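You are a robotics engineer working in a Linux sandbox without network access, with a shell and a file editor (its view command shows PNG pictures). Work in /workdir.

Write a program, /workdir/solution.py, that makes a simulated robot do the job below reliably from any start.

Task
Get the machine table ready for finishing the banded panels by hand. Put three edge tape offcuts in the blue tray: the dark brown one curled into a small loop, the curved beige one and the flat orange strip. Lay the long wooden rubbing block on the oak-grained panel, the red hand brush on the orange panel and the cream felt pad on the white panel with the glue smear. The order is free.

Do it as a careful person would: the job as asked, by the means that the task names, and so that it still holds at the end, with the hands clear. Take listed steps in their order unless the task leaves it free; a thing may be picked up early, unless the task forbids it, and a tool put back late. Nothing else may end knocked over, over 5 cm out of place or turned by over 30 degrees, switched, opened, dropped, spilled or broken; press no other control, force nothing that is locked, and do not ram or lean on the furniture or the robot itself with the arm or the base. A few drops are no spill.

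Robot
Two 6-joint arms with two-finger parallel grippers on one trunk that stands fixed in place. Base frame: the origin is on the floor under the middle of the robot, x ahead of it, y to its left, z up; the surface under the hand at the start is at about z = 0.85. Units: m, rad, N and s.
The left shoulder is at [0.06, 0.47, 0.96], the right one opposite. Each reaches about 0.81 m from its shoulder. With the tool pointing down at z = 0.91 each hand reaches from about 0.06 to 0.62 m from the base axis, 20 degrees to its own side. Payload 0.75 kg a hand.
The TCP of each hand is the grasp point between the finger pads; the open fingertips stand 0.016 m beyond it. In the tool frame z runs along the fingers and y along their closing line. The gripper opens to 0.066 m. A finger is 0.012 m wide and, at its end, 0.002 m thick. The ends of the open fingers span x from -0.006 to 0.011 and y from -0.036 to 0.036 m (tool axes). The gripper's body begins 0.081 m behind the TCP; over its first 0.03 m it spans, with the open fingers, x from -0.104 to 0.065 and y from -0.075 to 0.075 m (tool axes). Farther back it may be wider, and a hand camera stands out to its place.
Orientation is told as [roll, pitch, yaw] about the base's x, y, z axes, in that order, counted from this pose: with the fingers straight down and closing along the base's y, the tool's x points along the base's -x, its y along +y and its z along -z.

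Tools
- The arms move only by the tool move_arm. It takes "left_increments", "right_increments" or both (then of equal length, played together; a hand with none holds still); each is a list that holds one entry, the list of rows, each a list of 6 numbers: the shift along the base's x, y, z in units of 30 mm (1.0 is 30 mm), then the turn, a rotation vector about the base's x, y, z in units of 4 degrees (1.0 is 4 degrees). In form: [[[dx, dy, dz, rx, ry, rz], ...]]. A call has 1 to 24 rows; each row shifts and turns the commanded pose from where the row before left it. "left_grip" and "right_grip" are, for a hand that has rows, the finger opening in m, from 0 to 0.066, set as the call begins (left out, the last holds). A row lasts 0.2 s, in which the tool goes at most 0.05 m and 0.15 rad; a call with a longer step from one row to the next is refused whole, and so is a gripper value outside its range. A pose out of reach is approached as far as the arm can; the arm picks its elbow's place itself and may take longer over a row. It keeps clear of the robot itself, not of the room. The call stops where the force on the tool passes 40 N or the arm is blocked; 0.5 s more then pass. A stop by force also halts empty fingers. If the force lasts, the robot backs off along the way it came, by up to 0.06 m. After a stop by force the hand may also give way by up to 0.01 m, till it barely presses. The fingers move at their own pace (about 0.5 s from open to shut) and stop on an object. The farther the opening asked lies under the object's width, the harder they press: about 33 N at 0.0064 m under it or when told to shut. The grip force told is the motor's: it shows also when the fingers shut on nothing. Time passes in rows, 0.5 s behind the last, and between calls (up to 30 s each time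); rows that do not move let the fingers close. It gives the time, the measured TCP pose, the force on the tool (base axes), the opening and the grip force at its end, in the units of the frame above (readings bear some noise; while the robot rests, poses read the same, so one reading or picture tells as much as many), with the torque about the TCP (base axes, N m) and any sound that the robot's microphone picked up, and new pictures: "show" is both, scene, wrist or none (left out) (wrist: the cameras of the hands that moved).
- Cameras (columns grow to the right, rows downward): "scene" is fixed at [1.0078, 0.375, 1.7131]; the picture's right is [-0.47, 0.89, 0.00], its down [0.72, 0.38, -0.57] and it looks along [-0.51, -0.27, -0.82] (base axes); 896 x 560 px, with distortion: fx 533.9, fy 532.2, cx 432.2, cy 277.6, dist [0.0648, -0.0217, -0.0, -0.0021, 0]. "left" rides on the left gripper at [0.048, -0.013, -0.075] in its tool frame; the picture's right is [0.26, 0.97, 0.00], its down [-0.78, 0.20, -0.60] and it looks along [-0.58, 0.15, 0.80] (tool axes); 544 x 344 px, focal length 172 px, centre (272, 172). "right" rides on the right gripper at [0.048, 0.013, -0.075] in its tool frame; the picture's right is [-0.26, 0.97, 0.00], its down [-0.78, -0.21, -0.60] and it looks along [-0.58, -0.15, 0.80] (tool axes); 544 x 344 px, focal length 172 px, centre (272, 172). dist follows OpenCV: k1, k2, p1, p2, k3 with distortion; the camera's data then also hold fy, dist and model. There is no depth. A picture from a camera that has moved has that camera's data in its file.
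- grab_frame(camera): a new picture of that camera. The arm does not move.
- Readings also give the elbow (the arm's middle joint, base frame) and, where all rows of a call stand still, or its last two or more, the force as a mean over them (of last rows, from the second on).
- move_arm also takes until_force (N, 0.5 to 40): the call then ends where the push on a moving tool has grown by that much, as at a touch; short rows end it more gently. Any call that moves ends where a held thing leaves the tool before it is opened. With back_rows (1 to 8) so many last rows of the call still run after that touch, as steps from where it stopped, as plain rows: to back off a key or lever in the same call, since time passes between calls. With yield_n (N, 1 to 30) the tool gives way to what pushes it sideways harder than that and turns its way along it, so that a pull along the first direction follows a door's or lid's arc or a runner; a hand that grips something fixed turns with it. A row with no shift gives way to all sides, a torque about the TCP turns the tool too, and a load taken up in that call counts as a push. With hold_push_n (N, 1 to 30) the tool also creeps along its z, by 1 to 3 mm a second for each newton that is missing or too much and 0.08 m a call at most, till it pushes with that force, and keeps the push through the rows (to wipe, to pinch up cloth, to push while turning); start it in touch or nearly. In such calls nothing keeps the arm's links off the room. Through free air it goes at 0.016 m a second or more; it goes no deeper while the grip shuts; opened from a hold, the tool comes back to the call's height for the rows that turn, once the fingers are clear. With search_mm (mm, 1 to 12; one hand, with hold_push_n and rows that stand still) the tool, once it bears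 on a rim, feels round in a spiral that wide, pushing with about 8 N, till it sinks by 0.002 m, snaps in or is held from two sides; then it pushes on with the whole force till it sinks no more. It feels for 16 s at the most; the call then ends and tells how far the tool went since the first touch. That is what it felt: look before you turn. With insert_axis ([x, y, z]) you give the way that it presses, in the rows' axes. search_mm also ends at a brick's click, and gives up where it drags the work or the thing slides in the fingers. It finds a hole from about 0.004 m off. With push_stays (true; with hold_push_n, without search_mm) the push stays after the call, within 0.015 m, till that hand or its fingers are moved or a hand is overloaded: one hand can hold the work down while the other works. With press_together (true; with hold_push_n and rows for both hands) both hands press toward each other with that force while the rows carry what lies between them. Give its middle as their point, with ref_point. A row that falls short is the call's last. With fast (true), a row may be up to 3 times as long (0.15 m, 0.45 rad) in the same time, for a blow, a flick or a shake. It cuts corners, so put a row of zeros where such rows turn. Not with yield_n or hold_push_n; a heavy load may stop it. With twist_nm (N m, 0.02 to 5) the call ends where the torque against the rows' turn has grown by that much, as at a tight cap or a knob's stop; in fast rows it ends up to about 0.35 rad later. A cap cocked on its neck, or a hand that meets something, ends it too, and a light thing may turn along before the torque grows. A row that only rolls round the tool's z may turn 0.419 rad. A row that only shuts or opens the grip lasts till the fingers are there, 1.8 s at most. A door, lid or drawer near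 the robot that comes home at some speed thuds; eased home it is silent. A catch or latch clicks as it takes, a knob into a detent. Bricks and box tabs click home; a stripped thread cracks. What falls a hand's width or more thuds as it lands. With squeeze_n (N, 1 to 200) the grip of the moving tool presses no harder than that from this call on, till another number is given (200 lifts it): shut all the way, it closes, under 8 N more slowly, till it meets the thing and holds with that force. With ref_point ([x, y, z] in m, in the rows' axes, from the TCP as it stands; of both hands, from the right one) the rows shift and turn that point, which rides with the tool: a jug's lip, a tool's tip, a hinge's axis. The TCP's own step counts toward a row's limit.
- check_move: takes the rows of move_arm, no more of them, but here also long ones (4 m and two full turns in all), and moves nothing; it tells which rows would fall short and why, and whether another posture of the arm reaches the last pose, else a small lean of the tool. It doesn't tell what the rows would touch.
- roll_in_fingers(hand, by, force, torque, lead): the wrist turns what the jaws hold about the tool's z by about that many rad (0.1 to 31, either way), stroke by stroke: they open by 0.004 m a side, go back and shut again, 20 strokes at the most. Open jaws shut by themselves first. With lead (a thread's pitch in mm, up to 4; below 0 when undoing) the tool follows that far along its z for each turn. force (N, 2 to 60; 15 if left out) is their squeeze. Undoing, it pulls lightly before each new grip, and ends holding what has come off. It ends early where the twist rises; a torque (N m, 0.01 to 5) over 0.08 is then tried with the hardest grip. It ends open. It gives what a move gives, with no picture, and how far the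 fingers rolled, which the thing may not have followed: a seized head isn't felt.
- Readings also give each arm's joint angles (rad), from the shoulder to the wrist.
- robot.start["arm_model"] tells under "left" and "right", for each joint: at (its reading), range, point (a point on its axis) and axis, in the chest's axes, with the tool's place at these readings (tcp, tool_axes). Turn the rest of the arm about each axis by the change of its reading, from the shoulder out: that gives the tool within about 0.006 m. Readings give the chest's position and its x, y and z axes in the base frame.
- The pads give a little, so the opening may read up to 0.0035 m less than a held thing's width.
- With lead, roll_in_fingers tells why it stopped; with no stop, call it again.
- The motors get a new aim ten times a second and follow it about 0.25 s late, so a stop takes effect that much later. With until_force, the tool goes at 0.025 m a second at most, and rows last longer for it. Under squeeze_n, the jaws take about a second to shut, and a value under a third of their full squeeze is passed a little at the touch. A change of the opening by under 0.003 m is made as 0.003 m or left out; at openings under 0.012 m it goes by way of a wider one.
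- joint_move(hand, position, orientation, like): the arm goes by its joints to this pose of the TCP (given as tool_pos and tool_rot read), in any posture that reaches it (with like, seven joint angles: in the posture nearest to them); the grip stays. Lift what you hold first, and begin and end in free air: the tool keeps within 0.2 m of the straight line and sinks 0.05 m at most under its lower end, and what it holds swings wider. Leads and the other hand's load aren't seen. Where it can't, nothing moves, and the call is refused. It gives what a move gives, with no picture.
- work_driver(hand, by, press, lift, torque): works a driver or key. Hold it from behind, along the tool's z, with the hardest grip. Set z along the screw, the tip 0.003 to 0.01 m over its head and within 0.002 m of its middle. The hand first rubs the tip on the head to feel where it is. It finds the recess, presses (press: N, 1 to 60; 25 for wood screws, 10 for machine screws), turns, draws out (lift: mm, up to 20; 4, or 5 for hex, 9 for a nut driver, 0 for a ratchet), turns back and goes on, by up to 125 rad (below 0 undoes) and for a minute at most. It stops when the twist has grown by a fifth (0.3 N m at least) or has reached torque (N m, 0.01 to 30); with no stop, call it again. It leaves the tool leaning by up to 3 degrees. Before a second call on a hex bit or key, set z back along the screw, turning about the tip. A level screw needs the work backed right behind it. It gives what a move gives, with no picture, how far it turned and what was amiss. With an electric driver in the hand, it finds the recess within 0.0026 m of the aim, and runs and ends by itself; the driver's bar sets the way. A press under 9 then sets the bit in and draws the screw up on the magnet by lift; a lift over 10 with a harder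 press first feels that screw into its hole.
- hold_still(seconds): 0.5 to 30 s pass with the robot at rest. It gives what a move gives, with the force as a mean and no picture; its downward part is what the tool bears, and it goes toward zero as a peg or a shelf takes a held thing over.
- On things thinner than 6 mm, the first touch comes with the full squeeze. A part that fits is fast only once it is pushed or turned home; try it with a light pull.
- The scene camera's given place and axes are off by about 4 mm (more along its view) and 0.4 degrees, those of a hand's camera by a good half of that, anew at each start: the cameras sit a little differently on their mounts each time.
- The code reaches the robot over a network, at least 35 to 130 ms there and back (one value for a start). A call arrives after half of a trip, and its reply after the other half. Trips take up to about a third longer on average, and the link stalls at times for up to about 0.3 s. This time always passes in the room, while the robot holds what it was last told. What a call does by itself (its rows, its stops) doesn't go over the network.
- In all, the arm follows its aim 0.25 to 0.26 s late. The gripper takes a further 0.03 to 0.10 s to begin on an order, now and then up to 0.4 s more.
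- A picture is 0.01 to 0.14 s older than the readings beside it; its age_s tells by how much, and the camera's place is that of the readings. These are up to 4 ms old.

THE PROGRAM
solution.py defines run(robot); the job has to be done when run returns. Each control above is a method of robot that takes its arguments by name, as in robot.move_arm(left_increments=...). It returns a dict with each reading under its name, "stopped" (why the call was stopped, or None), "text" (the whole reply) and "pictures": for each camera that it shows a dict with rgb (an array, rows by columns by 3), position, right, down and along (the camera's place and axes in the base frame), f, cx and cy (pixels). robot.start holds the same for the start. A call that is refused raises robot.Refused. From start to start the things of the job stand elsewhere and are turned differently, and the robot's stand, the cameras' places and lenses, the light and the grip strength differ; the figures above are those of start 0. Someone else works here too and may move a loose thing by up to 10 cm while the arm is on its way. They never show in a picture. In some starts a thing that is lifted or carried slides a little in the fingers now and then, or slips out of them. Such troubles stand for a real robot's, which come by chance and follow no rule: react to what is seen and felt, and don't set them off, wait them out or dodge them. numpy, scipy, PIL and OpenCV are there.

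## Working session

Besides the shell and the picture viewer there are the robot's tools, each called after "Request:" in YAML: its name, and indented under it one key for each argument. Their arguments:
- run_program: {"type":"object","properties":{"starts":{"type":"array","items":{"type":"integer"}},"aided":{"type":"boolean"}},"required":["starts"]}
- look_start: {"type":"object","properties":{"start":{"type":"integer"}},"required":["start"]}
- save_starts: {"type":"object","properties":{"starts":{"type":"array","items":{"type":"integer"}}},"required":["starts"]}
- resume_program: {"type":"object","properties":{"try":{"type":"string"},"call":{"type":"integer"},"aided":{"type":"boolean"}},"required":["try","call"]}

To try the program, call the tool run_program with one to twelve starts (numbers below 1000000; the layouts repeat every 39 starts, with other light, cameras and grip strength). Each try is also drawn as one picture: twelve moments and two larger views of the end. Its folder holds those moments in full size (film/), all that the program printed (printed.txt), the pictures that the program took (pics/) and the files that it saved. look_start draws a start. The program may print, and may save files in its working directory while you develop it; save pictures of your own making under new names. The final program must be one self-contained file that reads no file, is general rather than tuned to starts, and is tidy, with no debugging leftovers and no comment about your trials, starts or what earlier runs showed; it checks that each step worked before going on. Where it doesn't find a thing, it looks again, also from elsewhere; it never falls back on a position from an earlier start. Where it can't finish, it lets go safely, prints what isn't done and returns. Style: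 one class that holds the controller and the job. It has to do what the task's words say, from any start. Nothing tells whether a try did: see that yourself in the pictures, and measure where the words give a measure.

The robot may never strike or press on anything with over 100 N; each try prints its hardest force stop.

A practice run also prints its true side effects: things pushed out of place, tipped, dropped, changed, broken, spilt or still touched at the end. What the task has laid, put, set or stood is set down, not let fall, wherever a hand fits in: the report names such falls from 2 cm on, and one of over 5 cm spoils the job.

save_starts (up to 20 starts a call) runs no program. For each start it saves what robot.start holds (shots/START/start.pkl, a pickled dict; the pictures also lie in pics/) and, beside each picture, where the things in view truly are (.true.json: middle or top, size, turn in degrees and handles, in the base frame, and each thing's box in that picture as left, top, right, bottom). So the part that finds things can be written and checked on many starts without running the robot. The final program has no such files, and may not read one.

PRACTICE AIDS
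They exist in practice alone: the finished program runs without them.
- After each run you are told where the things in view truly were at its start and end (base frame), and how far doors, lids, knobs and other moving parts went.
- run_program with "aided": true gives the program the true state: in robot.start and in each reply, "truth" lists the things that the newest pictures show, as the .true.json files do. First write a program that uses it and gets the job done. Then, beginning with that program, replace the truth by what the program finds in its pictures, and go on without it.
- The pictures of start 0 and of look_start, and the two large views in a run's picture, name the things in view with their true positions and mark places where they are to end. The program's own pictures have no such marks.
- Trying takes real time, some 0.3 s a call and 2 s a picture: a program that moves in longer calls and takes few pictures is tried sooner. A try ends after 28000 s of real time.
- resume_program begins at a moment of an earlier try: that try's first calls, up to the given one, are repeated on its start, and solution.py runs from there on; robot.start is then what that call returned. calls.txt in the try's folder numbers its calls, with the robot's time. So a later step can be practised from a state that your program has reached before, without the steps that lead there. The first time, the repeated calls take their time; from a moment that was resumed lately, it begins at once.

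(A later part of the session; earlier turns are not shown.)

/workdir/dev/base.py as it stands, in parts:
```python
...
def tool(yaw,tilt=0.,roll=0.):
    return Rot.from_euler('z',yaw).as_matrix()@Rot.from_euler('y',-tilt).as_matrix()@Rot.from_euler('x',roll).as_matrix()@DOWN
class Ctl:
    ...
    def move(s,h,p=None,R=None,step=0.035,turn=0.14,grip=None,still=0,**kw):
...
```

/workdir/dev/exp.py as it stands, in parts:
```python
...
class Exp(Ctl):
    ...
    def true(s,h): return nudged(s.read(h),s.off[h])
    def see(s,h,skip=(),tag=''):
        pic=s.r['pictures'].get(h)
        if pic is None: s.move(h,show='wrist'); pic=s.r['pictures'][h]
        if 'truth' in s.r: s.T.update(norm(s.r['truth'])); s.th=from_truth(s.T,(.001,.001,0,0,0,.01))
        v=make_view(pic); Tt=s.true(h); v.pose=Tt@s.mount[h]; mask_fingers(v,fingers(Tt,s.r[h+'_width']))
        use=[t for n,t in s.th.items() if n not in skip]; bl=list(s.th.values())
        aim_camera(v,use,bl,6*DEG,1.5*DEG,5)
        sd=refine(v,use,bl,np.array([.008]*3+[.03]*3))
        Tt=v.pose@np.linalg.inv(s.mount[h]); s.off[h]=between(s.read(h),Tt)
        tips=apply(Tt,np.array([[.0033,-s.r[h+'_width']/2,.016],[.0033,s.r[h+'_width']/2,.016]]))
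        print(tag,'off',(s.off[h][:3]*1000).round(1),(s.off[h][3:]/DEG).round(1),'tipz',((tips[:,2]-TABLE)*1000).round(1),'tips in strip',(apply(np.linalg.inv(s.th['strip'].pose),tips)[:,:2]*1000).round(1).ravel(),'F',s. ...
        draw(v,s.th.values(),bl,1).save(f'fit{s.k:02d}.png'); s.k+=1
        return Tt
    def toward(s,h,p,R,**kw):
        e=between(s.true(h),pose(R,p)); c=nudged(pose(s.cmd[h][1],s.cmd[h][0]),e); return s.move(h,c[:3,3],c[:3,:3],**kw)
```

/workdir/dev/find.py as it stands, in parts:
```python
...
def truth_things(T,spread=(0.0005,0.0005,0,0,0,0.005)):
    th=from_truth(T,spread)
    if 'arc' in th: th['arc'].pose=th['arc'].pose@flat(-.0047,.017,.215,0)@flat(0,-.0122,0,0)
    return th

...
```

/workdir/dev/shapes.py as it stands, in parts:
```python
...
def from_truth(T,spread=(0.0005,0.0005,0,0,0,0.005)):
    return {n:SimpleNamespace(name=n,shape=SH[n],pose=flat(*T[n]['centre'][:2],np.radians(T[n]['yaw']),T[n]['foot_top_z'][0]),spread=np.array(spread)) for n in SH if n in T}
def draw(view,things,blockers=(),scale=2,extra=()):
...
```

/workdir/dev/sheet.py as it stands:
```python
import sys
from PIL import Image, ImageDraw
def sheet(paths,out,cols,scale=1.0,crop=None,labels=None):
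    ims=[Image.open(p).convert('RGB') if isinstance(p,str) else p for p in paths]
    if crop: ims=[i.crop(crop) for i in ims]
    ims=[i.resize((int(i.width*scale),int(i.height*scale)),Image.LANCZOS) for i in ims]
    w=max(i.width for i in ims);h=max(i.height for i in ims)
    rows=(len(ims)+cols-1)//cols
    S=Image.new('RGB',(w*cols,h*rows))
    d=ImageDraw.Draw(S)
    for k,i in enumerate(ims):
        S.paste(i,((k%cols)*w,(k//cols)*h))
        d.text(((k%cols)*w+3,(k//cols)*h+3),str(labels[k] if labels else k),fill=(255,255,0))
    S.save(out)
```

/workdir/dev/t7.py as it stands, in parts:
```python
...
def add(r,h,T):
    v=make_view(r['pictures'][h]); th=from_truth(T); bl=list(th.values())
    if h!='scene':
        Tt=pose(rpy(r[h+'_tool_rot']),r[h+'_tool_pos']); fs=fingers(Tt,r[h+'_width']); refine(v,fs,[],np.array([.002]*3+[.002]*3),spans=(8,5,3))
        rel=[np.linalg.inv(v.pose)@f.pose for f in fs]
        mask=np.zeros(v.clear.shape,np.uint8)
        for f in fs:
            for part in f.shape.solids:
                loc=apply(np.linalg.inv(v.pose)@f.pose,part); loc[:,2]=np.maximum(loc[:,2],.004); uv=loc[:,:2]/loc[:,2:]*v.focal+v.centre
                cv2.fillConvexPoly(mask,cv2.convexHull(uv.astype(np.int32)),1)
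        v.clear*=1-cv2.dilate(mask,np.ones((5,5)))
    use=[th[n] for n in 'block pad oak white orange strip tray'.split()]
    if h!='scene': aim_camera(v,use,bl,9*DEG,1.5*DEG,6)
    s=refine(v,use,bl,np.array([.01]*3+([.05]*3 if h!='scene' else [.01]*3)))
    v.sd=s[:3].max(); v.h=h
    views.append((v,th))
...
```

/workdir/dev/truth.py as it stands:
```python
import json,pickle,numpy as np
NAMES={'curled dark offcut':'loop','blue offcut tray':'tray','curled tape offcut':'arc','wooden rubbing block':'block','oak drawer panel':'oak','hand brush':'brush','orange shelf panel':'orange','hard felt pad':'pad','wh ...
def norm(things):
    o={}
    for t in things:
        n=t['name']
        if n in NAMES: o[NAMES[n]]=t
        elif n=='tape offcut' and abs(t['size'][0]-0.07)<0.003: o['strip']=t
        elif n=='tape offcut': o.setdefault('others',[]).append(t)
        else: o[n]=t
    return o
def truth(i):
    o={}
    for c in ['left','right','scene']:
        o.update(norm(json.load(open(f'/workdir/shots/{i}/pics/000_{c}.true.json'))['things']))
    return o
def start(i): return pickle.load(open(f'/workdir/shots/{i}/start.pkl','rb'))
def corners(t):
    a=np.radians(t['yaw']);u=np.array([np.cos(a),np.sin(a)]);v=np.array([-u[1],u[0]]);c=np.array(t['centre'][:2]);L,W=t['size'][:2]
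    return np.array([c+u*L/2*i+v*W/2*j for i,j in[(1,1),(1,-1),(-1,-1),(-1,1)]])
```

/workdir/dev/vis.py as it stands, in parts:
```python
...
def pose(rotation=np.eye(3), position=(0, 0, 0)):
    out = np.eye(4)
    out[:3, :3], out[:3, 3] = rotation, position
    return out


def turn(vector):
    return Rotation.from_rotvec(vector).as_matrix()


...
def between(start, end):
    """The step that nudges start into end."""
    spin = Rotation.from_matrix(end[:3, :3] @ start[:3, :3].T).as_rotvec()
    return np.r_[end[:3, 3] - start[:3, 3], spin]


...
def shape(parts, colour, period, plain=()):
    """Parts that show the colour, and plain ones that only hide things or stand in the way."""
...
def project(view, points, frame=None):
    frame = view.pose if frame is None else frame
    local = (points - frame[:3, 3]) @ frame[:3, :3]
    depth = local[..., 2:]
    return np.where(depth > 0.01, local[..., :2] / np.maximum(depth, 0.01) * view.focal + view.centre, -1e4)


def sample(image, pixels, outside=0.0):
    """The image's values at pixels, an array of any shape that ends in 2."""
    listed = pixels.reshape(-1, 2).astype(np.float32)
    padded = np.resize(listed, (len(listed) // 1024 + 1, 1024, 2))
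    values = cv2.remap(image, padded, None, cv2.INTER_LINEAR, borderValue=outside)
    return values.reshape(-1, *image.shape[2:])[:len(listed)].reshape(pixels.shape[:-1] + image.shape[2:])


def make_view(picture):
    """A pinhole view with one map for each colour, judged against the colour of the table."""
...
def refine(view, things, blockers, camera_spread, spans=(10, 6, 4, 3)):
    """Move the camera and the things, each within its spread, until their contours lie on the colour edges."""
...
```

Request:
run_program:
  starts: [19,23]
  aided: true

```text
start 19: the program ran to its end; ended at 390 s after 340 calls; force stops 0; side effects: none; picture: runs/009_start19/film.png
truly, at the start (base frame, m): curled dark offcut middle [0.291, 0.166, 0.859], turned 95.0 degrees; blue offcut tray middle [0.385, 0.01, 0.872], turned 90.0 degrees; curled tape offcut middle [0.259, 0.038, 0.861], turned -112.0 degrees; wooden rubbing block middle [0.339, -0.228, 0.866], turned 177.0 degrees; oak drawer panel middle [0.555, -0.09, 0.859], turned 90.0 degrees; hand brush middle [0.359, 0.364, 0.889], turned -119.0 degrees; orange shelf panel middle [0.634, 0.256, 0.859], turned -152.0 degrees; hard felt pad middle [0.261, -0.137, 0.862], turned 26.0 degrees; white door panel middle [0.41, -0.368, 0.859], turned 3.0 degrees; tape offcut middle [0.428, -0.155, 0.85], turned -147.0 degrees; tape offcut middle [0.346, 0.023, 0.854], turned 90.0 degrees; tape offcut middle [0.371, 0.011, 0.854], turned 90.0 degrees; tape offcut middle [0.398, 0.019, 0.854], turned 90.0 degrees; part label middle [0.555, -0.09, 0.868], turned 90.0 degrees; shelf label middle [0.545, 0.253, 0.868], turned -152.0 degrees; tool drawer middle [0.362, -0.197, 0.677], slid to 0.0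 (shut 0.0, open 0.34)
truly, at the end (base frame, m): curled dark offcut middle [0.291, 0.166, 0.859], turned 95.0 degrees; blue offcut tray middle [0.385, 0.01, 0.872], turned 90.0 degrees; curled tape offcut middle [0.259, 0.038, 0.861], turned -112.0 degrees; wooden rubbing block middle [0.339, -0.228, 0.866], turned 177.0 degrees; oak drawer panel middle [0.555, -0.09, 0.859], turned 90.0 degrees; hand brush middle [0.359, 0.364, 0.889], turned -119.0 degrees; orange shelf panel middle [0.634, 0.256, 0.859], turned -152.0 degrees; hard felt pad middle [0.261, -0.137, 0.862], turned 26.0 degrees; white door panel middle [0.41, -0.368, 0.859], turned 3.0 degrees; tape offcut middle [0.412, -0.166, 0.85], turned -144.0 degrees; part label middle [0.555, -0.09, 0.868], turned 90.0 degrees; tape offcut middle [0.371, 0.011, 0.854], turned 90.0 degrees; tape offcut middle [0.398, 0.019, 0.854], turned 90.0 degrees; tape offcut middle [0.346, 0.023, 0.854], turned 90.0 degrees; steel measuring cup middle [0.695, -0.37, 0.89], turned 0.0 degrees; shelf label middle [0.545, 0.253, 0.868], turned -152.0 degrees
truly, parts that move: tool drawer slides from 0 (shut) to 340 (open) mm: 0 at the start, 0 to 0 on the way, 0 at the end
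 roll -0.71 -0.66 loc [-3.2 -1.7] F [2.8, 2.1, 9.1] | w (0.0216, 24.5) z [0.85, 0.852] 0  => OK
tilt 15 shut 0.016 push 0.000 roll -0.61 -0.49 loc [-0.7  1.2] F [4.3, 1.7, 17.0] | w (0.0216, 23.8) z [0.85, 0.851] 0  => --
tilt  0 shut 0.016 push 0.000 roll -0.23 -0.40 loc [-0.1  0.6] F [6.4, 4.3, 16.0] | w (0.0216, 23.8) z [0.85, 0.852] 0  => OK
tilt  0 shut 0.019 push 0.000 roll -0.74 -0.34 loc [-3.7 -2. ] F [14.4, 12.8, 12.4] | w (0.0218, 11.7) z [0.85, 0.852] 1  => OK
tilt  0 shut 0.019 push 0.000 roll -0.57 -0.74 loc [-1.5 -0.9] F [0.9, 2.4, 12.1] | w (0.0218, 11.9) z [0.85, 0.851] 0  => --
tilt  0 shut 0.000 push 0.000 roll  0.62  0.21 loc [-2.5 -1.8] F [12.6, 11.9, 14.2] | w (0.0213, 30.2) z [0.85, 0.853] 1  => OK
tilt  0 shut 0.019 push 0.000 roll -0.37 -0.43 loc [-0.8 -1.4] F [9.3, 8.1, 14.3] | w (0.0218, 12.4) z [0.85, 0.851] 0  => --
tilt  0 shut 0.000 push 0.000 roll -0.01 -0.30 loc [-2.4 -0.7] F [9.7, 9.3, 13.1] | w (0.0213, 29.9) z [0.85, 0.852] 2  => OK
tilt 15 shut 0.000 push 0.000 roll -0.71 -0.71 loc [-3.1 -0.5] F [8.6, 8.1, 11.0] | w (0.0213, 29.4) z [0.85, 0.851] 0  => --
tilt 30 shut 0.016 push 0.004 roll -0.25 -0.41 loc [-3.3 -1.5] F [1.3, 3.8, 17.7] | w (0.0216, 24.4) z [0.85, 0.852] 0  => OK
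tilt 30 shut 0.016 push 0.004 roll  0.43  0.32 loc [-0.1 -0.1] F [-5.9, -4.5, 23.2] | w (0.0216, 24.1) z [0.85, 0.853] 1  => OK
tilt 30 shut 0.000 push 0.004 roll -0.41 -0.41 loc [-1.5 -1.6] F [-3.7, -3.3, 22.2] | w (0.0213, 30.3) z [0.85, 0.853] 0  => OK
tilt 30 shut 0.019 push 0.004 roll -0.51 -0.57 loc [ 0.2 -1.5] F [-7.1, -4.9, 24.1] | w (0.0218, 12.0) z [0.85, 0.851] 0  => --
tilt  0 shut 0.016 push 0.000 roll -0.53 -0.41 loc [-1.   1.2] F [11.0, 6.8, 14.1] | w (0.0216, 24.3) z [0.85, 0.851] 0  => --
tilt 30 shut 0.000 push 0.000 roll  0.09 -0.46 loc [-4.3 -1.6] F [7.1, 8.0, 8.9] | w (0.0213, 29.8) z [0.85, 0.852] 0  => OK
tilt 15 shut 0.016 push 0.004 roll -0.64 -0.64 loc [ 0.2 -0.4] F [-4.8, -5.3, 19.5] | w (0.0216, 23.7) z [0.85, 0.851] 0  => --
tilt 15 shut 0.000 push 0.004 roll -0.78 -0.89 loc [-2.  -2.3] F [5.5, 4.6, 19.4] | w (0.0213, 30.5) z [0.85, 0.851] 1  => --
tilt  0 shut 0.019 push 0.004 roll -0.07  0.10 loc [-0.   1.2] F [2.9, 1.0, 21.9] | w (0.0218, 11.8) z [0.85, 0.852] 1  => OK
tilt 30 shut 0.000 push 0.004 roll  0.71  0.20 loc [-3.7 -2.1] F [-2.0, 1.4, 17.5] | w (0.0, 21.5) z [0.85, 0.856] 0  => --
tilt 30 shut 0.016 push 0.004 roll -0.59 -0.64 loc [-3.6 -1.5] F [1.1, 3.3, 11.4] | w (0.0216, 24.1) z [0.85, 0.851] 0  => --

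start 23: the program ran to its end; ended at 390 s after 327 calls; force stops 1, the hardest at 40 N; side effects: none; picture: runs/009_start23/film.png
truly, at the start (base frame, m): curled dark offcut middle [0.352, 0.058, 0.859], turned 26.0 degrees; blue offcut tray middle [0.49, -0.09, 0.872], turned 90.0 degrees; curled tape offcut middle [0.388, -0.06, 0.861], turned -87.0 degrees; wooden rubbing block middle [0.466, -0.305, 0.866], turned 7.0 degrees; oak drawer panel middle [0.66, -0.19, 0.859], turned 90.0 degrees; hand brush middle [0.377, 0.221, 0.889], turned -23.0 degrees; orange shelf panel middle [0.66, 0.11, 0.859], turned 90.0 degrees; hard felt pad middle [0.264, -0.105, 0.862], turned 64.0 degrees; white door panel middle [0.462, -0.434, 0.859], turned 177.0 degrees; tape offcut middle [0.441, -0.236, 0.85], turned -176.0 degrees; tape offcut middle [0.451, -0.077, 0.854], turned 90.0 degrees; tape offcut middle [0.476, -0.089, 0.854], turned 90.0 degrees; tape offcut middle [0.503, -0.081, 0.854], turned 90.0 degrees; part label middle [0.66, -0.19, 0.868], turned 90.0 degrees; tool drawer middle [0.362, -0.297, 0.677], slid to 0.0 (shut 0.0, open 0.34); spares drawer middle [0.362, 0.163, 0.677], slid to 0.0 (shut 0.0, open 0.34)
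truly, at the end (base frame, m): curled dark offcut middle [0.352, 0.058, 0.859], turned 26.0 degrees; blue offcut tray middle [0.49, -0.09, 0.872], turned 90.0 degrees; curled tape offcut middle [0.388, -0.06, 0.861], turned -87.0 degrees; wooden rubbing block middle [0.401, -0.336, 0.866], turned -3.0 degrees; oak drawer panel middle [0.66, -0.19, 0.859], turned 90.0 degrees; hand brush middle [0.377, 0.221, 0.889], turned -23.0 degrees; orange shelf panel middle [0.66, 0.11, 0.859], turned 90.0 degrees; hard felt pad middle [0.264, -0.105, 0.862], turned 64.0 degrees; white door panel middle [0.462, -0.435, 0.859], turned 177.0 degrees; tape offcut middle [0.365, -0.292, 0.85], turned 170.0 degrees; tape offcut middle [0.476, -0.089, 0.854], turned 90.0 degrees; tape offcut middle [0.451, -0.077, 0.854], turned 90.0 degrees; tool drawer middle [0.362, -0.297, 0.677], slid to 0.0 (shut 0.0, open 0.34); tape offcut middle [0.503, -0.081, 0.854], turned 90.0 degrees; part label middle [0.66, -0.19, 0.868], turned 90.0 degrees; spares drawer middle [0.362, 0.163, 0.677], slid to 0.0 (shut 0.0, open 0.34)
truly, parts that move: tool drawer slides from 0 (shut) to 340 (open) mm: 0 at the start, 0 to 0 on the way, 0 at the end; spares drawer slides from 0 (shut) to 340 (open) mm: 0 at the start, 0 to 0 on the way, 0 at the end
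.6, 11.8] | w (0.0214, 25.5) z [0.85, 0.851] 0  => OK
tilt 30 shut 0.016 push 0.000 roll  0.09 -0.35 loc [-1.8 -0.7] F [10.4, 4.2, 7.5] | w (0.0214, 25.3) z [0.85, 0.852] 2  => OK
tilt  0 shut 0.016 push 0.000 roll -0.06 -0.06 loc [-1.7 -0.2] F [0.7, -0.1, 7.8] | w (0.0163, 2.5) z [0.85, 0.855] 0  => --
tilt 30 shut 0.019 push 0.004 roll  0.76  0.56 loc [-2.7 -3.4] F [5.4, 10.9, 15.5] | w (0.0218, 13.2) z [0.85, 0.851] 1  => --
tilt 15 shut 0.016 push 0.004 roll  0.23  0.56 loc [-1.5 -1.4] F [4.4, 5.1, 17.7] | w (0.0214, 25.5) z [0.85, 0.851] 1  => --
STOP stopped in row 1 (right hand): the force on the tool passed its limit at 40 N (the readings are from after the stop); the commanded pose is now the measured one
tilt 15 shut 0.000 push 0.004 roll  0.21  0.04 loc [-0.1 -1. ] F [-6.4, 0.6, 22.7] | w (0.0252, 0.0) z [0.85, 0.851] 0 STOP => OK
tilt  0 shut 0.000 push 0.004 roll -0.02 -0.08 loc [-3.8  0.4] F [7.6, 5.3, 18.5] | w (0.0214, 26.0) z [0.85, 0.852] 0  => OK
tilt 30 shut 0.000 push 0.000 roll  0.60  0.36 loc [-2.8 -1.2] F [-0.3, -0.9, 9.2] | w (0.0214, 26.4) z [0.85, 0.851] 1  => --
tilt  0 shut 0.019 push 0.000 roll -0.55 -0.38 loc [-0.9 -1.6] F [6.0, 5.7, 16.0] | w (0.0218, 12.6) z [0.85, 0.852] 0  => OK
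tilt 15 shut 0.019 push 0.004 roll  0.58  0.58 loc [-2.  -1.5] F [2.1, 3.5, 15.7] | w (0.0218, 12.8) z [0.85, 0.851] 1  => --
tilt  0 shut 0.019 push 0.000 roll  1.00  1.00 loc [-1.6 -2.3] F [10.0, 5.8, 14.5] | w (0.0218, 13.4) z [0.85, 0.851] 1  => --
tilt  0 shut 0.019 push 0.004 roll  0.56  0.05 loc [-1.6 -2.9] F [15.5, 10.9, 14.9] | w (0.0218, 13.2) z [0.85, 0.851] 0  => --
tilt  0 shut 0.000 push 0.000 roll -0.03 -0.26 loc [-1.4 -2.5] F [13.0, 9.6, 12.8] | w (0.0214, 26.0) z [0.85, 0.851] 0  => --
tilt 30 shut 0.000 push 0.000 roll -0.10 -0.24 loc [-1.1 -1.2] F [-0.4, 2.0, 9.5] | w (0.0214, 25.9) z [0.85, 0.851] 0  => --
tilt 15 shut 0.000 push 0.004 roll  1.20  1.53 loc [-2.4 -1.5] F [9.5, 4.4, 18.1] | w (0.0214, 26.3) z [0.85, 0.851] 1  => --
tilt 15 shut 0.019 push 0.004 roll  0.62  0.78 loc [-1.  -3.6] F [0.1, 3.9, 22.3] | w (0.0218, 12.0) z [0.85, 0.851] 1  => --
tilt 30 shut 0.000 push 0.004 roll -0.03 -0.18 loc [-2.9 -2.9] F [4.1, 6.4, 17.6] | w (0.0214, 26.4) z [0.85, 0.851] 1  => --
tilt  0 shut 0.016 push 0.000 roll  0.31  0.20 loc [-0.7 -1. ] F [-3.2, -1.0, 13.1] | w (0.0214, 25.2) z [0.85, 0.851] 0  => --
tilt  0 shut 0.016 push 0.000 roll  0.18  0.29 loc [-1.4 -2.2] F [10.4, 6.9, 15.4] | w (0.0214, 25.0) z [0.85, 0.851] 0  => --
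```

```bash
cd /workdir; for d in runs/009* runs/010*; do echo $d; sort $d/printed.txt | cut -c1-180; done
```

```text
runs/009_start19
tilt  0 shut 0.000 push 0.000 roll  0.62  0.21 loc [-2.5 -1.8] F [12.6, 11.9, 14.2] | w (0.0213, 30.2) z [0.85, 0.853] 1  => OK
tilt  0 shut 0.000 push 0.000 roll -0.01 -0.30 loc [-2.4 -0.7] F [9.7, 9.3, 13.1] | w (0.0213, 29.9) z [0.85, 0.852] 2  => OK
tilt  0 shut 0.016 push 0.000 roll -0.23 -0.40 loc [-0.1  0.6] F [6.4, 4.3, 16.0] | w (0.0216, 23.8) z [0.85, 0.852] 0  => OK
tilt  0 shut 0.016 push 0.000 roll -0.53 -0.41 loc [-1.   1.2] F [11.0, 6.8, 14.1] | w (0.0216, 24.3) z [0.85, 0.851] 0  => --
tilt  0 shut 0.019 push 0.000 roll  0.35  0.07 loc [-3.1 -1.7] F [11.9, 11.6, 11.7] | w (0.0218, 12.2) z [0.85, 0.852] 1  => OK
tilt  0 shut 0.019 push 0.000 roll -0.22 -0.45 loc [ 1.3 -1.2] F [-13.1, -11.2, 11.1] | w (0.0218, 11.6) z [0.85, 0.851] 0  => --
tilt  0 shut 0.019 push 0.000 roll -0.37 -0.43 loc [-0.8 -1.4] F [9.3, 8.1, 14.3] | w (0.0218, 12.4) z [0.85, 0.851] 0  => --
tilt  0 shut 0.019 push 0.000 roll -0.57 -0.74 loc [-1.5 -0.9] F [0.9, 2.4, 12.1] | w (0.0218, 11.9) z [0.85, 0.851] 0  => --
tilt  0 shut 0.019 push 0.000 roll -0.74 -0.34 loc [-3.7 -2. ] F [14.4, 12.8, 12.4] | w (0.0218, 11.7) z [0.85, 0.852] 1  => OK
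tilt  0 shut 0.019 push 0.004 roll -0.07  0.10 loc [-0.   1.2] F [2.9, 1.0, 21.9] | w (0.0218, 11.8) z [0.85, 0.852] 1  => OK
tilt  0 shut 0.019 push 0.004 roll -0.53 -0.53 loc [-1.2  0.1] F [1.7, -0.3, 19.9] | w (0.0218, 11.9) z [0.85, 0.851] 1  => --
tilt 15 shut 0.000 push 0.000 roll -0.71 -0.71 loc [-3.1 -0.5] F [8.6, 8.1, 11.0] | w (0.0213, 29.4) z [0.85, 0.851] 0  => --
tilt 15 shut 0.000 push 0.004 roll -0.78 -0.89 loc [-2.  -2.3] F [5.5, 4.6, 19.4] | w (0.0213, 30.5) z [0.85, 0.851] 1  => --
tilt 15 shut 0.016 push 0.000 roll -0.61 -0.49 loc [-0.7  1.2] F [4.3, 1.7, 17.0] | w (0.0216, 23.8) z [0.85, 0.851] 0  => --
tilt 15 shut 0.016 push 0.004 roll -0.64 -0.64 loc [ 0.2 -0.4] F [-4.8, -5.3, 19.5] | w (0.0216, 23.7) z [0.85, 0.851] 0  => --
tilt 30 shut 0.000 push 0.000 roll  0.09 -0.46 loc [-4.3 -1.6] F [7.1, 8.0, 8.9] | w (0.0213, 29.8) z [0.85, 0.852] 0  => OK
tilt 30 shut 0.000 push 0.000 roll -1.00 -0.85 loc [-3.7 -0.8] F [5.6, 5.3, 10.5] | w (0.0213, 29.4) z [0.85, 0.853] 2  => OK
tilt 30 shut 0.000 push 0.004 roll  0.71  0.20 loc [-3.7 -2.1] F [-2.0, 1.4, 17.5] | w (0.0, 21.5) z [0.85, 0.856] 0  => --
tilt 30 shut 0.000 push 0.004 roll -0.41 -0.41 loc [-1.5 -1.6] F [-3.7, -3.3, 22.2] | w (0.0213, 30.3) z [0.85, 0.853] 0  => OK
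tilt 30 shut 0.016 push 0.000 roll -0.71 -0.66 loc [-3.2 -1.7] F [2.8, 2.1, 9.1] | w (0.0216, 24.5) z [0.85, 0.852] 0  => OK
tilt 30 shut 0.016 push 0.004 roll  0.43  0.32 loc [-0.1 -0.1] F [-5.9, -4.5, 23.2] | w (0.0216, 24.1) z [0.85, 0.853] 1  => OK
tilt 30 shut 0.016 push 0.004 roll -0.25 -0.41 loc [-3.3 -1.5] F [1.3, 3.8, 17.7] | w (0.0216, 24.4) z [0.85, 0.852] 0  => OK
tilt 30 shut 0.016 push 0.004 roll -0.59 -0.64 loc [-3.6 -1.5] F [1.1, 3.3, 11.4] | w (0.0216, 24.1) z [0.85, 0.851] 0  => --
tilt 30 shut 0.019 push 0.004 roll -0.51 -0.57 loc [ 0.2 -1.5] F [-7.1, -4.9, 24.1] | w (0.0218, 12.0) z [0.85, 0.851] 0  => --
runs/009_start23
STOP stopped in row 1 (right hand): the force on the tool passed its limit at 40 N (the readings are from after the stop); the commanded pose is now the measured one
tilt  0 shut 0.000 push 0.000 roll -0.03 -0.26 loc [-1.4 -2.5] F [13.0, 9.6, 12.8] | w (0.0214, 26.0) z [0.85, 0.851] 0  => --
tilt  0 shut 0.000 push 0.004 roll  0.32  0.55 loc [-0.9 -0.7] F [4.0, 4.1, 18.1] | w (0.0214, 26.2) z [0.85, 0.851] 1  => --
tilt  0 shut 0.000 push 0.004 roll -0.02 -0.08 loc [-3.8  0.4] F [7.6, 5.3, 18.5] | w (0.0214, 26.0) z [0.85, 0.852] 0  => OK
tilt  0 shut 0.016 push 0.000 roll  0.18  0.29 loc [-1.4 -2.2] F [10.4, 6.9, 15.4] | w (0.0214, 25.0) z [0.85, 0.851] 0  => --
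tilt  0 shut 0.016 push 0.000 roll  0.31  0.20 loc [-0.7 -1. ] F [-3.2, -1.0, 13.1] | w (0.0214, 25.2) z [0.85, 0.851] 0  => --
tilt  0 shut 0.016 push 0.000 roll -0.04 -0.21 loc [-1.7 -1.9] F [13.9, 9.6, 11.8] | w (0.0214, 25.5) z [0.85, 0.851] 0  => OK
tilt  0 shut 0.016 push 0.000 roll -0.06 -0.06 loc [-1.7 -0.2] F [0.7, -0.1, 7.8] | w (0.0163, 2.5) z [0.85, 0.855] 0  => --
tilt  0 shut 0.016 push 0.004 roll -0.15  0.37 loc [ 0.2 -0.6] F [-3.6, -1.2, 18.5] | w (0.0214, 25.2) z [0.85, 0.852] 0  => OK
tilt  0 shut 0.019 push 0.000 roll  1.00  1.00 loc [-1.6 -2.3] F [10.0, 5.8, 14.5] | w (0.0218, 13.4) z [0.85, 0.851] 1  => --
tilt  0 shut 0.019 push 0.000 roll -0.55 -0.38 loc [-0.9 -1.6] F [6.0, 5.7, 16.0] | w (0.0218, 12.6) z [0.85, 0.852] 0  => OK
tilt  0 shut 0.019 push 0.004 roll  0.56  0.05 loc [-1.6 -2.9] F [15.5, 10.9, 14.9] | w (0.0218, 13.2) z [0.85, 0.851] 0  => --
tilt 15 shut 0.000 push 0.004 roll  0.21  0.04 loc [-0.1 -1. ] F [-6.4, 0.6, 22.7] | w (0.0252, 0.0) z [0.85, 0.851] 0 STOP => OK
tilt 15 shut 0.000 push 0.004 roll  1.20  1.53 loc [-2.4 -1.5] F [9.5, 4.4, 18.1] | w (0.0214, 26.3) z [0.85, 0.851] 1  => --
tilt 15 shut 0.000 push 0.004 roll -0.17 -0.50 loc [1.2 2.3] F [5.7, 12.1, 32.9] | w (0.0214, 25.7) z [0.85, 0.851] 0  => --
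tilt 15 shut 0.016 push 0.000 roll -0.06 -0.06 loc [-0.6 -2.9] F [-7.6, -0.5, 10.2] | w (0.0214, 25.2) z [0.85, 0.851] 0  => --
tilt 15 shut 0.016 push 0.004 roll  0.23  0.56 loc [-1.5 -1.4] F [4.4, 5.1, 17.7] | w (0.0214, 25.5) z [0.85, 0.851] 1  => --
tilt 15 shut 0.019 push 0.004 roll  0.58  0.58 loc [-2.  -1.5] F [2.1, 3.5, 15.7] | w (0.0218, 12.8) z [0.85, 0.851] 1  => --
tilt 15 shut 0.019 push 0.004 roll  0.62  0.78 loc [-1.  -3.6] F [0.1, 3.9, 22.3] | w (0.0218, 12.0) z [0.85, 0.851] 1  => --
tilt 30 shut 0.000 push 0.000 roll  0.60  0.36 loc [-2.8 -1.2] F [-0.3, -0.9, 9.2] | w (0.0214, 26.4) z [0.85, 0.851] 1  => --
tilt 30 shut 0.000 push 0.000 roll -0.10 -0.24 loc [-1.1 -1.2] F [-0.4, 2.0, 9.5] | w (0.0214, 25.9) z [0.85, 0.851] 0  => --
tilt 30 shut 0.000 push 0.004 roll -0.03 -0.18 loc [-2.9 -2.9] F [4.1, 6.4, 17.6] | w (0.0214, 26.4) z [0.85, 0.851] 1  => --
tilt 30 shut 0.016 push 0.000 roll  0.09 -0.35 loc [-1.8 -0.7] F [10.4, 4.2, 7.5] | w (0.0214, 25.3) z [0.85, 0.852] 2  => OK
tilt 30 shut 0.019 push 0.000 roll -0.38 -0.72 loc [-3.9 -4.5] F [12.8, 15.0, 17.3] | w (0.0218, 13.8) z [0.85, 0.851] 0  => --
tilt 30 shut 0.019 push 0.004 roll  0.76  0.56 loc [-2.7 -3.4] F [5.4, 10.9, 15.5] | w (0.0218, 13.2) z [0.85, 0.851] 1  => --
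runs/010*sort: cannot read: 'runs/010*/printed.txt': No such file or directory
```

```bash
cd /workdir/dev; cat > t11.py <<'E'
from find import *
from truth import *
from sheet import sheet
from PIL import Image
import sys
ims=[]
for i in map(int,sys.argv[1:]):
    s=start(i); v=make_view(s['pictures']['scene']); th=truth_things(truth(i))
    refine(v,[th[n] for n in('tray','oak','block','brush','orange') if n in th],list(th.values()),np.array([.006]*3+[.008]*3),spans=(10,6,4,3))
    g=np.mgrid[0.1:0.85:0.002,-0.65:0.65:0.002].transpose(1,2,0); P=np.dstack([g,np.full(g.shape[:2],TABLE)])
    im=np.clip(sample(v.rgb,project(v,P)),0,255).astype(np.uint8).copy()
    for x in(.2,.25): im[int((x-.1)/.002),::6]=(255,0,0)
    ims.append(Image.fromarray(im))
sheet(ims,'../view/a.png',3,1,labels=sys.argv[1:])
E
python t11.py 0 1 3 5 9 13 14 19 23 26 36 38
```

```text
(no output)
```

View /workdir/view/a.png

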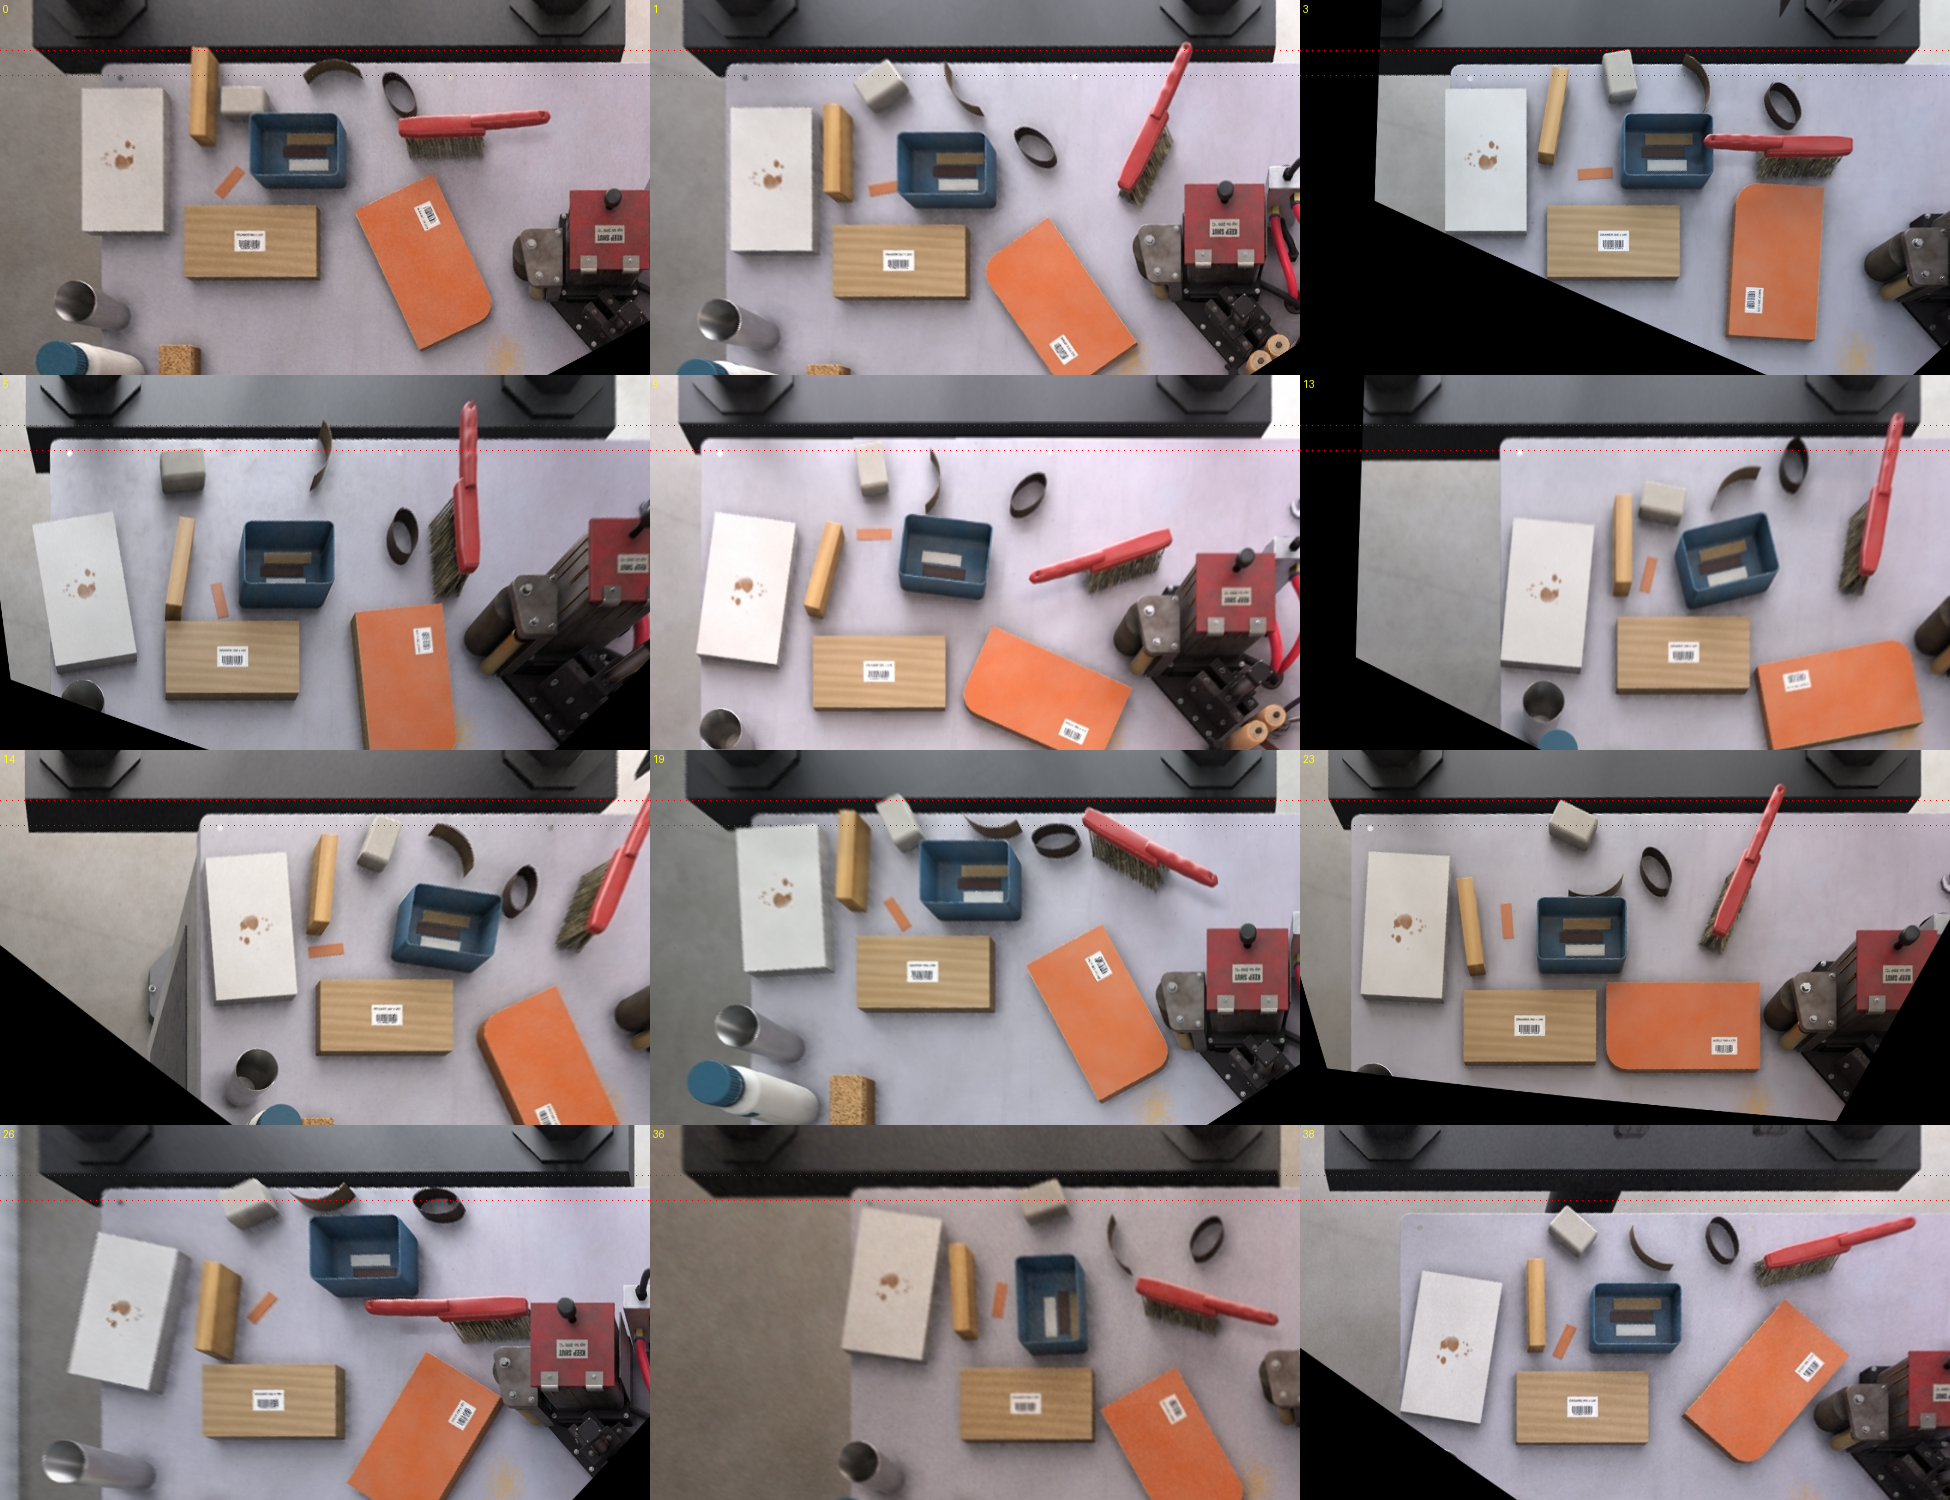

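```bash
cd /workdir; cat > solution.py <<'E'
import sys; sys.path.insert(0,'/workdir/dev')
from exp import *
import io,contextlib
def run(robot):
    c=Exp(robot); h='right'
    def see(**k):
        with contextlib.redirect_stdout(io.StringIO()): return c.see(h,**k)
    def goto(p,R,n=3,**kw):
        for k in range(n):
            c.toward(h,p,R,**kw); e=between(c.true(h),pose(R,p))
            if np.linalg.norm(e[:3])<.0015 and np.linalg.norm(e[3:])<.01: break
    def st(tag):
        if c.r.get('pictures'): c.T.update(norm(c.r['truth']))
        t=c.T['strip']; print(tag,c.r['clock'],t['centre'],t['yaw'],t['tilt'],t['foot_top_z'],'w',c.r[h+'_width'],c.r[h+'_finger_force'],'p',c.r[h+'_tool_pos'],c.r[h+'_tool_rot'],'F',c.r[h+'_contact_force'],'|',c.r['text'].split('clock')[0][:300].replace('\n',' '))
    tip=np.array([.0033,0,.016])
    def over(grip):
        for k in range(2):
            t=c.T['strip']; p=np.array(t['centre']); yaw=(t['yaw']*DEG-.3+np.pi/2)%np.pi-np.pi/2+.3; R=tool(yaw)
            P=lambda z,p=p: np.array([p[0],p[1],TABLE+z])-R@tip
            goto(P(.07 if k==0 else .012),R,1+2*k,grip=grip); c.move(h,show='wrist'); see()
        goto(P(.003),R,2); return P,R
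    P,R=over(.012)
    c.move(h,still=4,hold_push_n=5,show='wrist'); st('press')
    c.move(h,c.cmd[h][0]+[-.05,0,0],step=.01,hold_push_n=5,show='wrist'); st('slide')
    c.move(h,R=turn(UP*.5)@c.cmd[h][1],turn=.08,hold_push_n=5,show='wrist'); st('turn')
    c.move(h,c.cmd[h][0]+[0,0,.07],show='wrist'); st('up')
    P,R=over(.034)
    c.move(h,still=4,hold_push_n=5,show='wrist'); st('down')
    c.move(h,grip=.0205,still=3,hold_push_n=5,show='wrist'); st('shut')
    c.move(h,R=turn(UP*.5)@c.cmd[h][1],turn=.08,hold_push_n=5,show='wrist'); st('turn')
    c.move(h,R=turn(-UP*.5)@c.cmd[h][1],turn=.08,hold_push_n=5,show='wrist'); st('turn')
    c.move(h,c.cmd[h][0]+[-.05,0,0],step=.01,hold_push_n=5,show='wrist'); st('slide')
    c.move(h,c.cmd[h][0]+[.24-c.T['strip']['centre'][0],0,0],step=.01,hold_push_n=5,show='both'); st('slide')
    c.move(h,grip=.034,still=2,show='wrist'); st('open')
    c.move(h,c.cmd[h][0]+[0,0,.05],show='wrist'); st('up')
    t=c.T['strip']; p=np.array(t['centre']); yaw=(t['yaw']*DEG+np.pi/2)%np.pi-np.pi/2; R=tool(yaw); p=p-.027*np.array([np.cos(yaw),np.sin(yaw),0])
    P=lambda z,p=p: np.array([p[0],p[1],TABLE+z])-R@tip
    goto(P(.015),R); c.move(h,show='wrist'); st('over end'); goto(P(-.008),R,2); c.move(h,show='both'); st('below')
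    c.move(h,grip=.0195,still=3,show='wrist'); st('shut')
    c.move(h,c.cmd[h][0]+[0,0,.06],step=.01,show='wrist'); st('lift')
    c.move(h,c.cmd[h][0]+[.1,0,.03],step=.02,still=10,show='both'); st('carry')
E
```

```text
(no output)
```

Request:
run_program:
  starts: [23]
  aided: true

```text
start 23: the program ran to its end; ended at 48 s after 35 calls; force stops 1, the hardest at 47 N; side effects: offcut is still touched; picture: runs/010_start23/film.png
truly, at the start (base frame, m): curled dark offcut middle [0.352, 0.058, 0.859], turned 26.0 degrees; blue offcut tray middle [0.49, -0.09, 0.872], turned 90.0 degrees; curled tape offcut middle [0.388, -0.06, 0.861], turned -87.0 degrees; wooden rubbing block middle [0.466, -0.305, 0.866], turned 7.0 degrees; oak drawer panel middle [0.66, -0.19, 0.859], turned 90.0 degrees; hand brush middle [0.377, 0.221, 0.889], turned -23.0 degrees; orange shelf panel middle [0.66, 0.11, 0.859], turned 90.0 degrees; hard felt pad middle [0.264, -0.105, 0.862], turned 64.0 degrees; white door panel middle [0.462, -0.434, 0.859], turned 177.0 degrees; tape offcut middle [0.441, -0.236, 0.85], turned -176.0 degrees; tape offcut middle [0.451, -0.077, 0.854], turned 90.0 degrees; tape offcut middle [0.476, -0.089, 0.854], turned 90.0 degrees; tape offcut middle [0.503, -0.081, 0.854], turned 90.0 degrees; part label middle [0.66, -0.19, 0.868], turned 90.0 degrees; tool drawer middle [0.362, -0.297, 0.677], slid to 0.0 (shut 0.0, open 0.34); spares drawer middle [0.362, 0.163, 0.677], slid to 0.0 (shut 0.0, open 0.34)
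truly, at the end (base frame, m): curled dark offcut middle [0.352, 0.058, 0.859], turned 26.0 degrees; blue offcut tray middle [0.49, -0.09, 0.872], turned 90.0 degrees; curled tape offcut middle [0.388, -0.06, 0.861], turned -87.0 degrees; wooden rubbing block middle [0.466, -0.305, 0.866], turned 7.0 degrees; oak drawer panel middle [0.66, -0.19, 0.859], turned 90.0 degrees; hand brush middle [0.377, 0.221, 0.889], turned -23.0 degrees; orange shelf panel middle [0.66, 0.11, 0.859], turned 90.0 degrees; hard felt pad middle [0.264, -0.105, 0.862], turned 64.0 degrees; white door panel middle [0.462, -0.434, 0.859], turned 177.0 degrees; tape offcut middle [0.348, -0.231, 0.932], turned -175.0 degrees; tape offcut middle [0.451, -0.077, 0.854], turned 90.0 degrees; tape offcut middle [0.476, -0.089, 0.854], turned 90.0 degrees; tape offcut middle [0.503, -0.081, 0.854], turned 90.0 degrees; tool drawer middle [0.362, -0.297, 0.677], slid to 0.0 (shut 0.0, open 0.34); part label middle [0.66, -0.19, 0.868], turned 90.0 degrees; spares drawer middle [0.362, 0.163, 0.677], slid to 0.0 (shut 0.0, open 0.34)
truly, parts that move: tool drawer slides from 0 (shut) to 340 (open) mm: 0 at the start, 0 to 0 on the way, 0 at the end; spares drawer slides from 0 (shut) to 340 (open) mm: 0 at the start, 0 to 0 on the way, 0 at the end
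] [0.014, -0.019, 0.049] F [5.6, 3.5, 16.3] | 
slide 11.3 [0.407, -0.238, 0.851] -177.0 0 [0.85, 0.851] w 0.0119 0.3 p [0.4011, -0.2368, 0.8667] [0.011, -0.021, 0.049] F [15.1, 7.0, 9.5] | 
turn 13.3 [0.407, -0.237, 0.85] -175.0 0 [0.85, 0.851] w 0.0116 0.0 p [0.3972, -0.2343, 0.8669] [0.012, -0.024, 0.536] F [5.7, 2.9, 11.6] | 
up 14.3 [0.406, -0.237, 0.85] -175.0 0 [0.85, 0.851] w 0.0119 0.0 p [0.3919, -0.2373, 0.9174] [0.012, 0.023, 0.55] F [-0.4, -0.5, -7.6] | 
down 22.0 [0.406, -0.237, 0.85] -175.0 0 [0.85, 0.851] w 0.0333 0.1 p [0.4098, -0.2372, 0.8657] [-0.004, -0.012, 0.061] F [0.2, 0.4, 15.1] | 
shut 23.6 [0.407, -0.238, 0.851] -175.0 0 [0.85, 0.851] w 0.0218 4.2 p [0.4099, -0.2372, 0.8657] [-0.004, -0.012, 0.065] F [-2.1, -1.6, 10.4] | 
turn 25.6 [0.408, -0.238, 0.851] -147.0 0 [0.85, 0.851] w 0.0218 4.5 p [0.4105, -0.2359, 0.8655] [-0.003, -0.016, 0.561] F [9.5, 7.3, 12.8] | 
turn 27.6 [0.408, -0.238, 0.85] -175.0 0 [0.85, 0.851] w 0.0218 4.7 p [0.4109, -0.2368, 0.8658] [-0.002, -0.019, 0.072] F [7.5, 4.1, 12.5] | 
slide 29.2 [0.364, -0.236, 0.851] -175.0 0 [0.85, 0.851] w 0.0218 4.7 p [0.3619, -0.2359, 0.8657] [-0.005, -0.014, 0.066] F [9.9, 6.7, 11.1] | 
slide 32.4 [0.253, -0.234, 0.851] -175.0 0 [0.85, 0.851] w 0.0218 4.3 p [0.2381, -0.2342, 0.8658] [0.0, -0.017, 0.065] F [7.5, 8.5, 11.8] | 
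open 34.2 [0.253, -0.234, 0.85] -175.0 0 [0.85, 0.851] w 0.0337 0.0 p [0.2383, -0.2352, 0.8658] [-0.003, -0.017, 0.064] F [-0.2, -1.3, -0.5] | 
up 35.2 [0.253, -0.234, 0.85] -175.0 0 [0.85, 0.851] w 0.0337 0.1 p [0.2317, -0.2409, 0.9024] [-0.032, 0.003, 0.066] F [1.6, -0.8, -9.0] | 
over end 37.6 [0.253, -0.234, 0.85] -175.0 0 [0.85, 0.851] w 0.0337 0.0 p [0.2284, -0.235, 0.8798] [-0.005, -0.01, 0.068] F [-0.2, -2.3, 3.4] | 
STOP stopped in row 1 (right hand): the force on the tool passed its limit at 47 N (the readings are from after the stop); the commanded pose is now the measured one
below 40.2 [0.253, -0.234, 0.85] -175.0 0 [0.85, 0.851] w 0.034 0.1 p [0.2281, -0.2333, 0.8657] [0.005, -0.019, 0.068] F [-0.3, -1.0, 0.2] | 
shut 42.1 [0.253, -0.232, 0.851] -175.0 0 [0.85, 0.851] w 0.0218 10.0 p [0.2283, -0.2332, 0.8657] [0.007, -0.019, 0.068] F [1.2, 1.5, 1.8] | 
lift 43.9 [0.249, -0.234, 0.893] -175.0 25 [0.882, 0.905] w 0.0218 10.3 p [0.227, -0.235, 0.9186] [-0.009, -0.009, 0.066] F [-0.9, 0.1, -9.6] | 
carry 47.6 [0.348, -0.231, 0.932] -175.0 24 [0.921, 0.944] w 0.0218 10.7 p [0.3261, -0.2326, 0.9575] [0.012, -0.023, 0.068] F [-10.0, -6.6, -4.0] |
```

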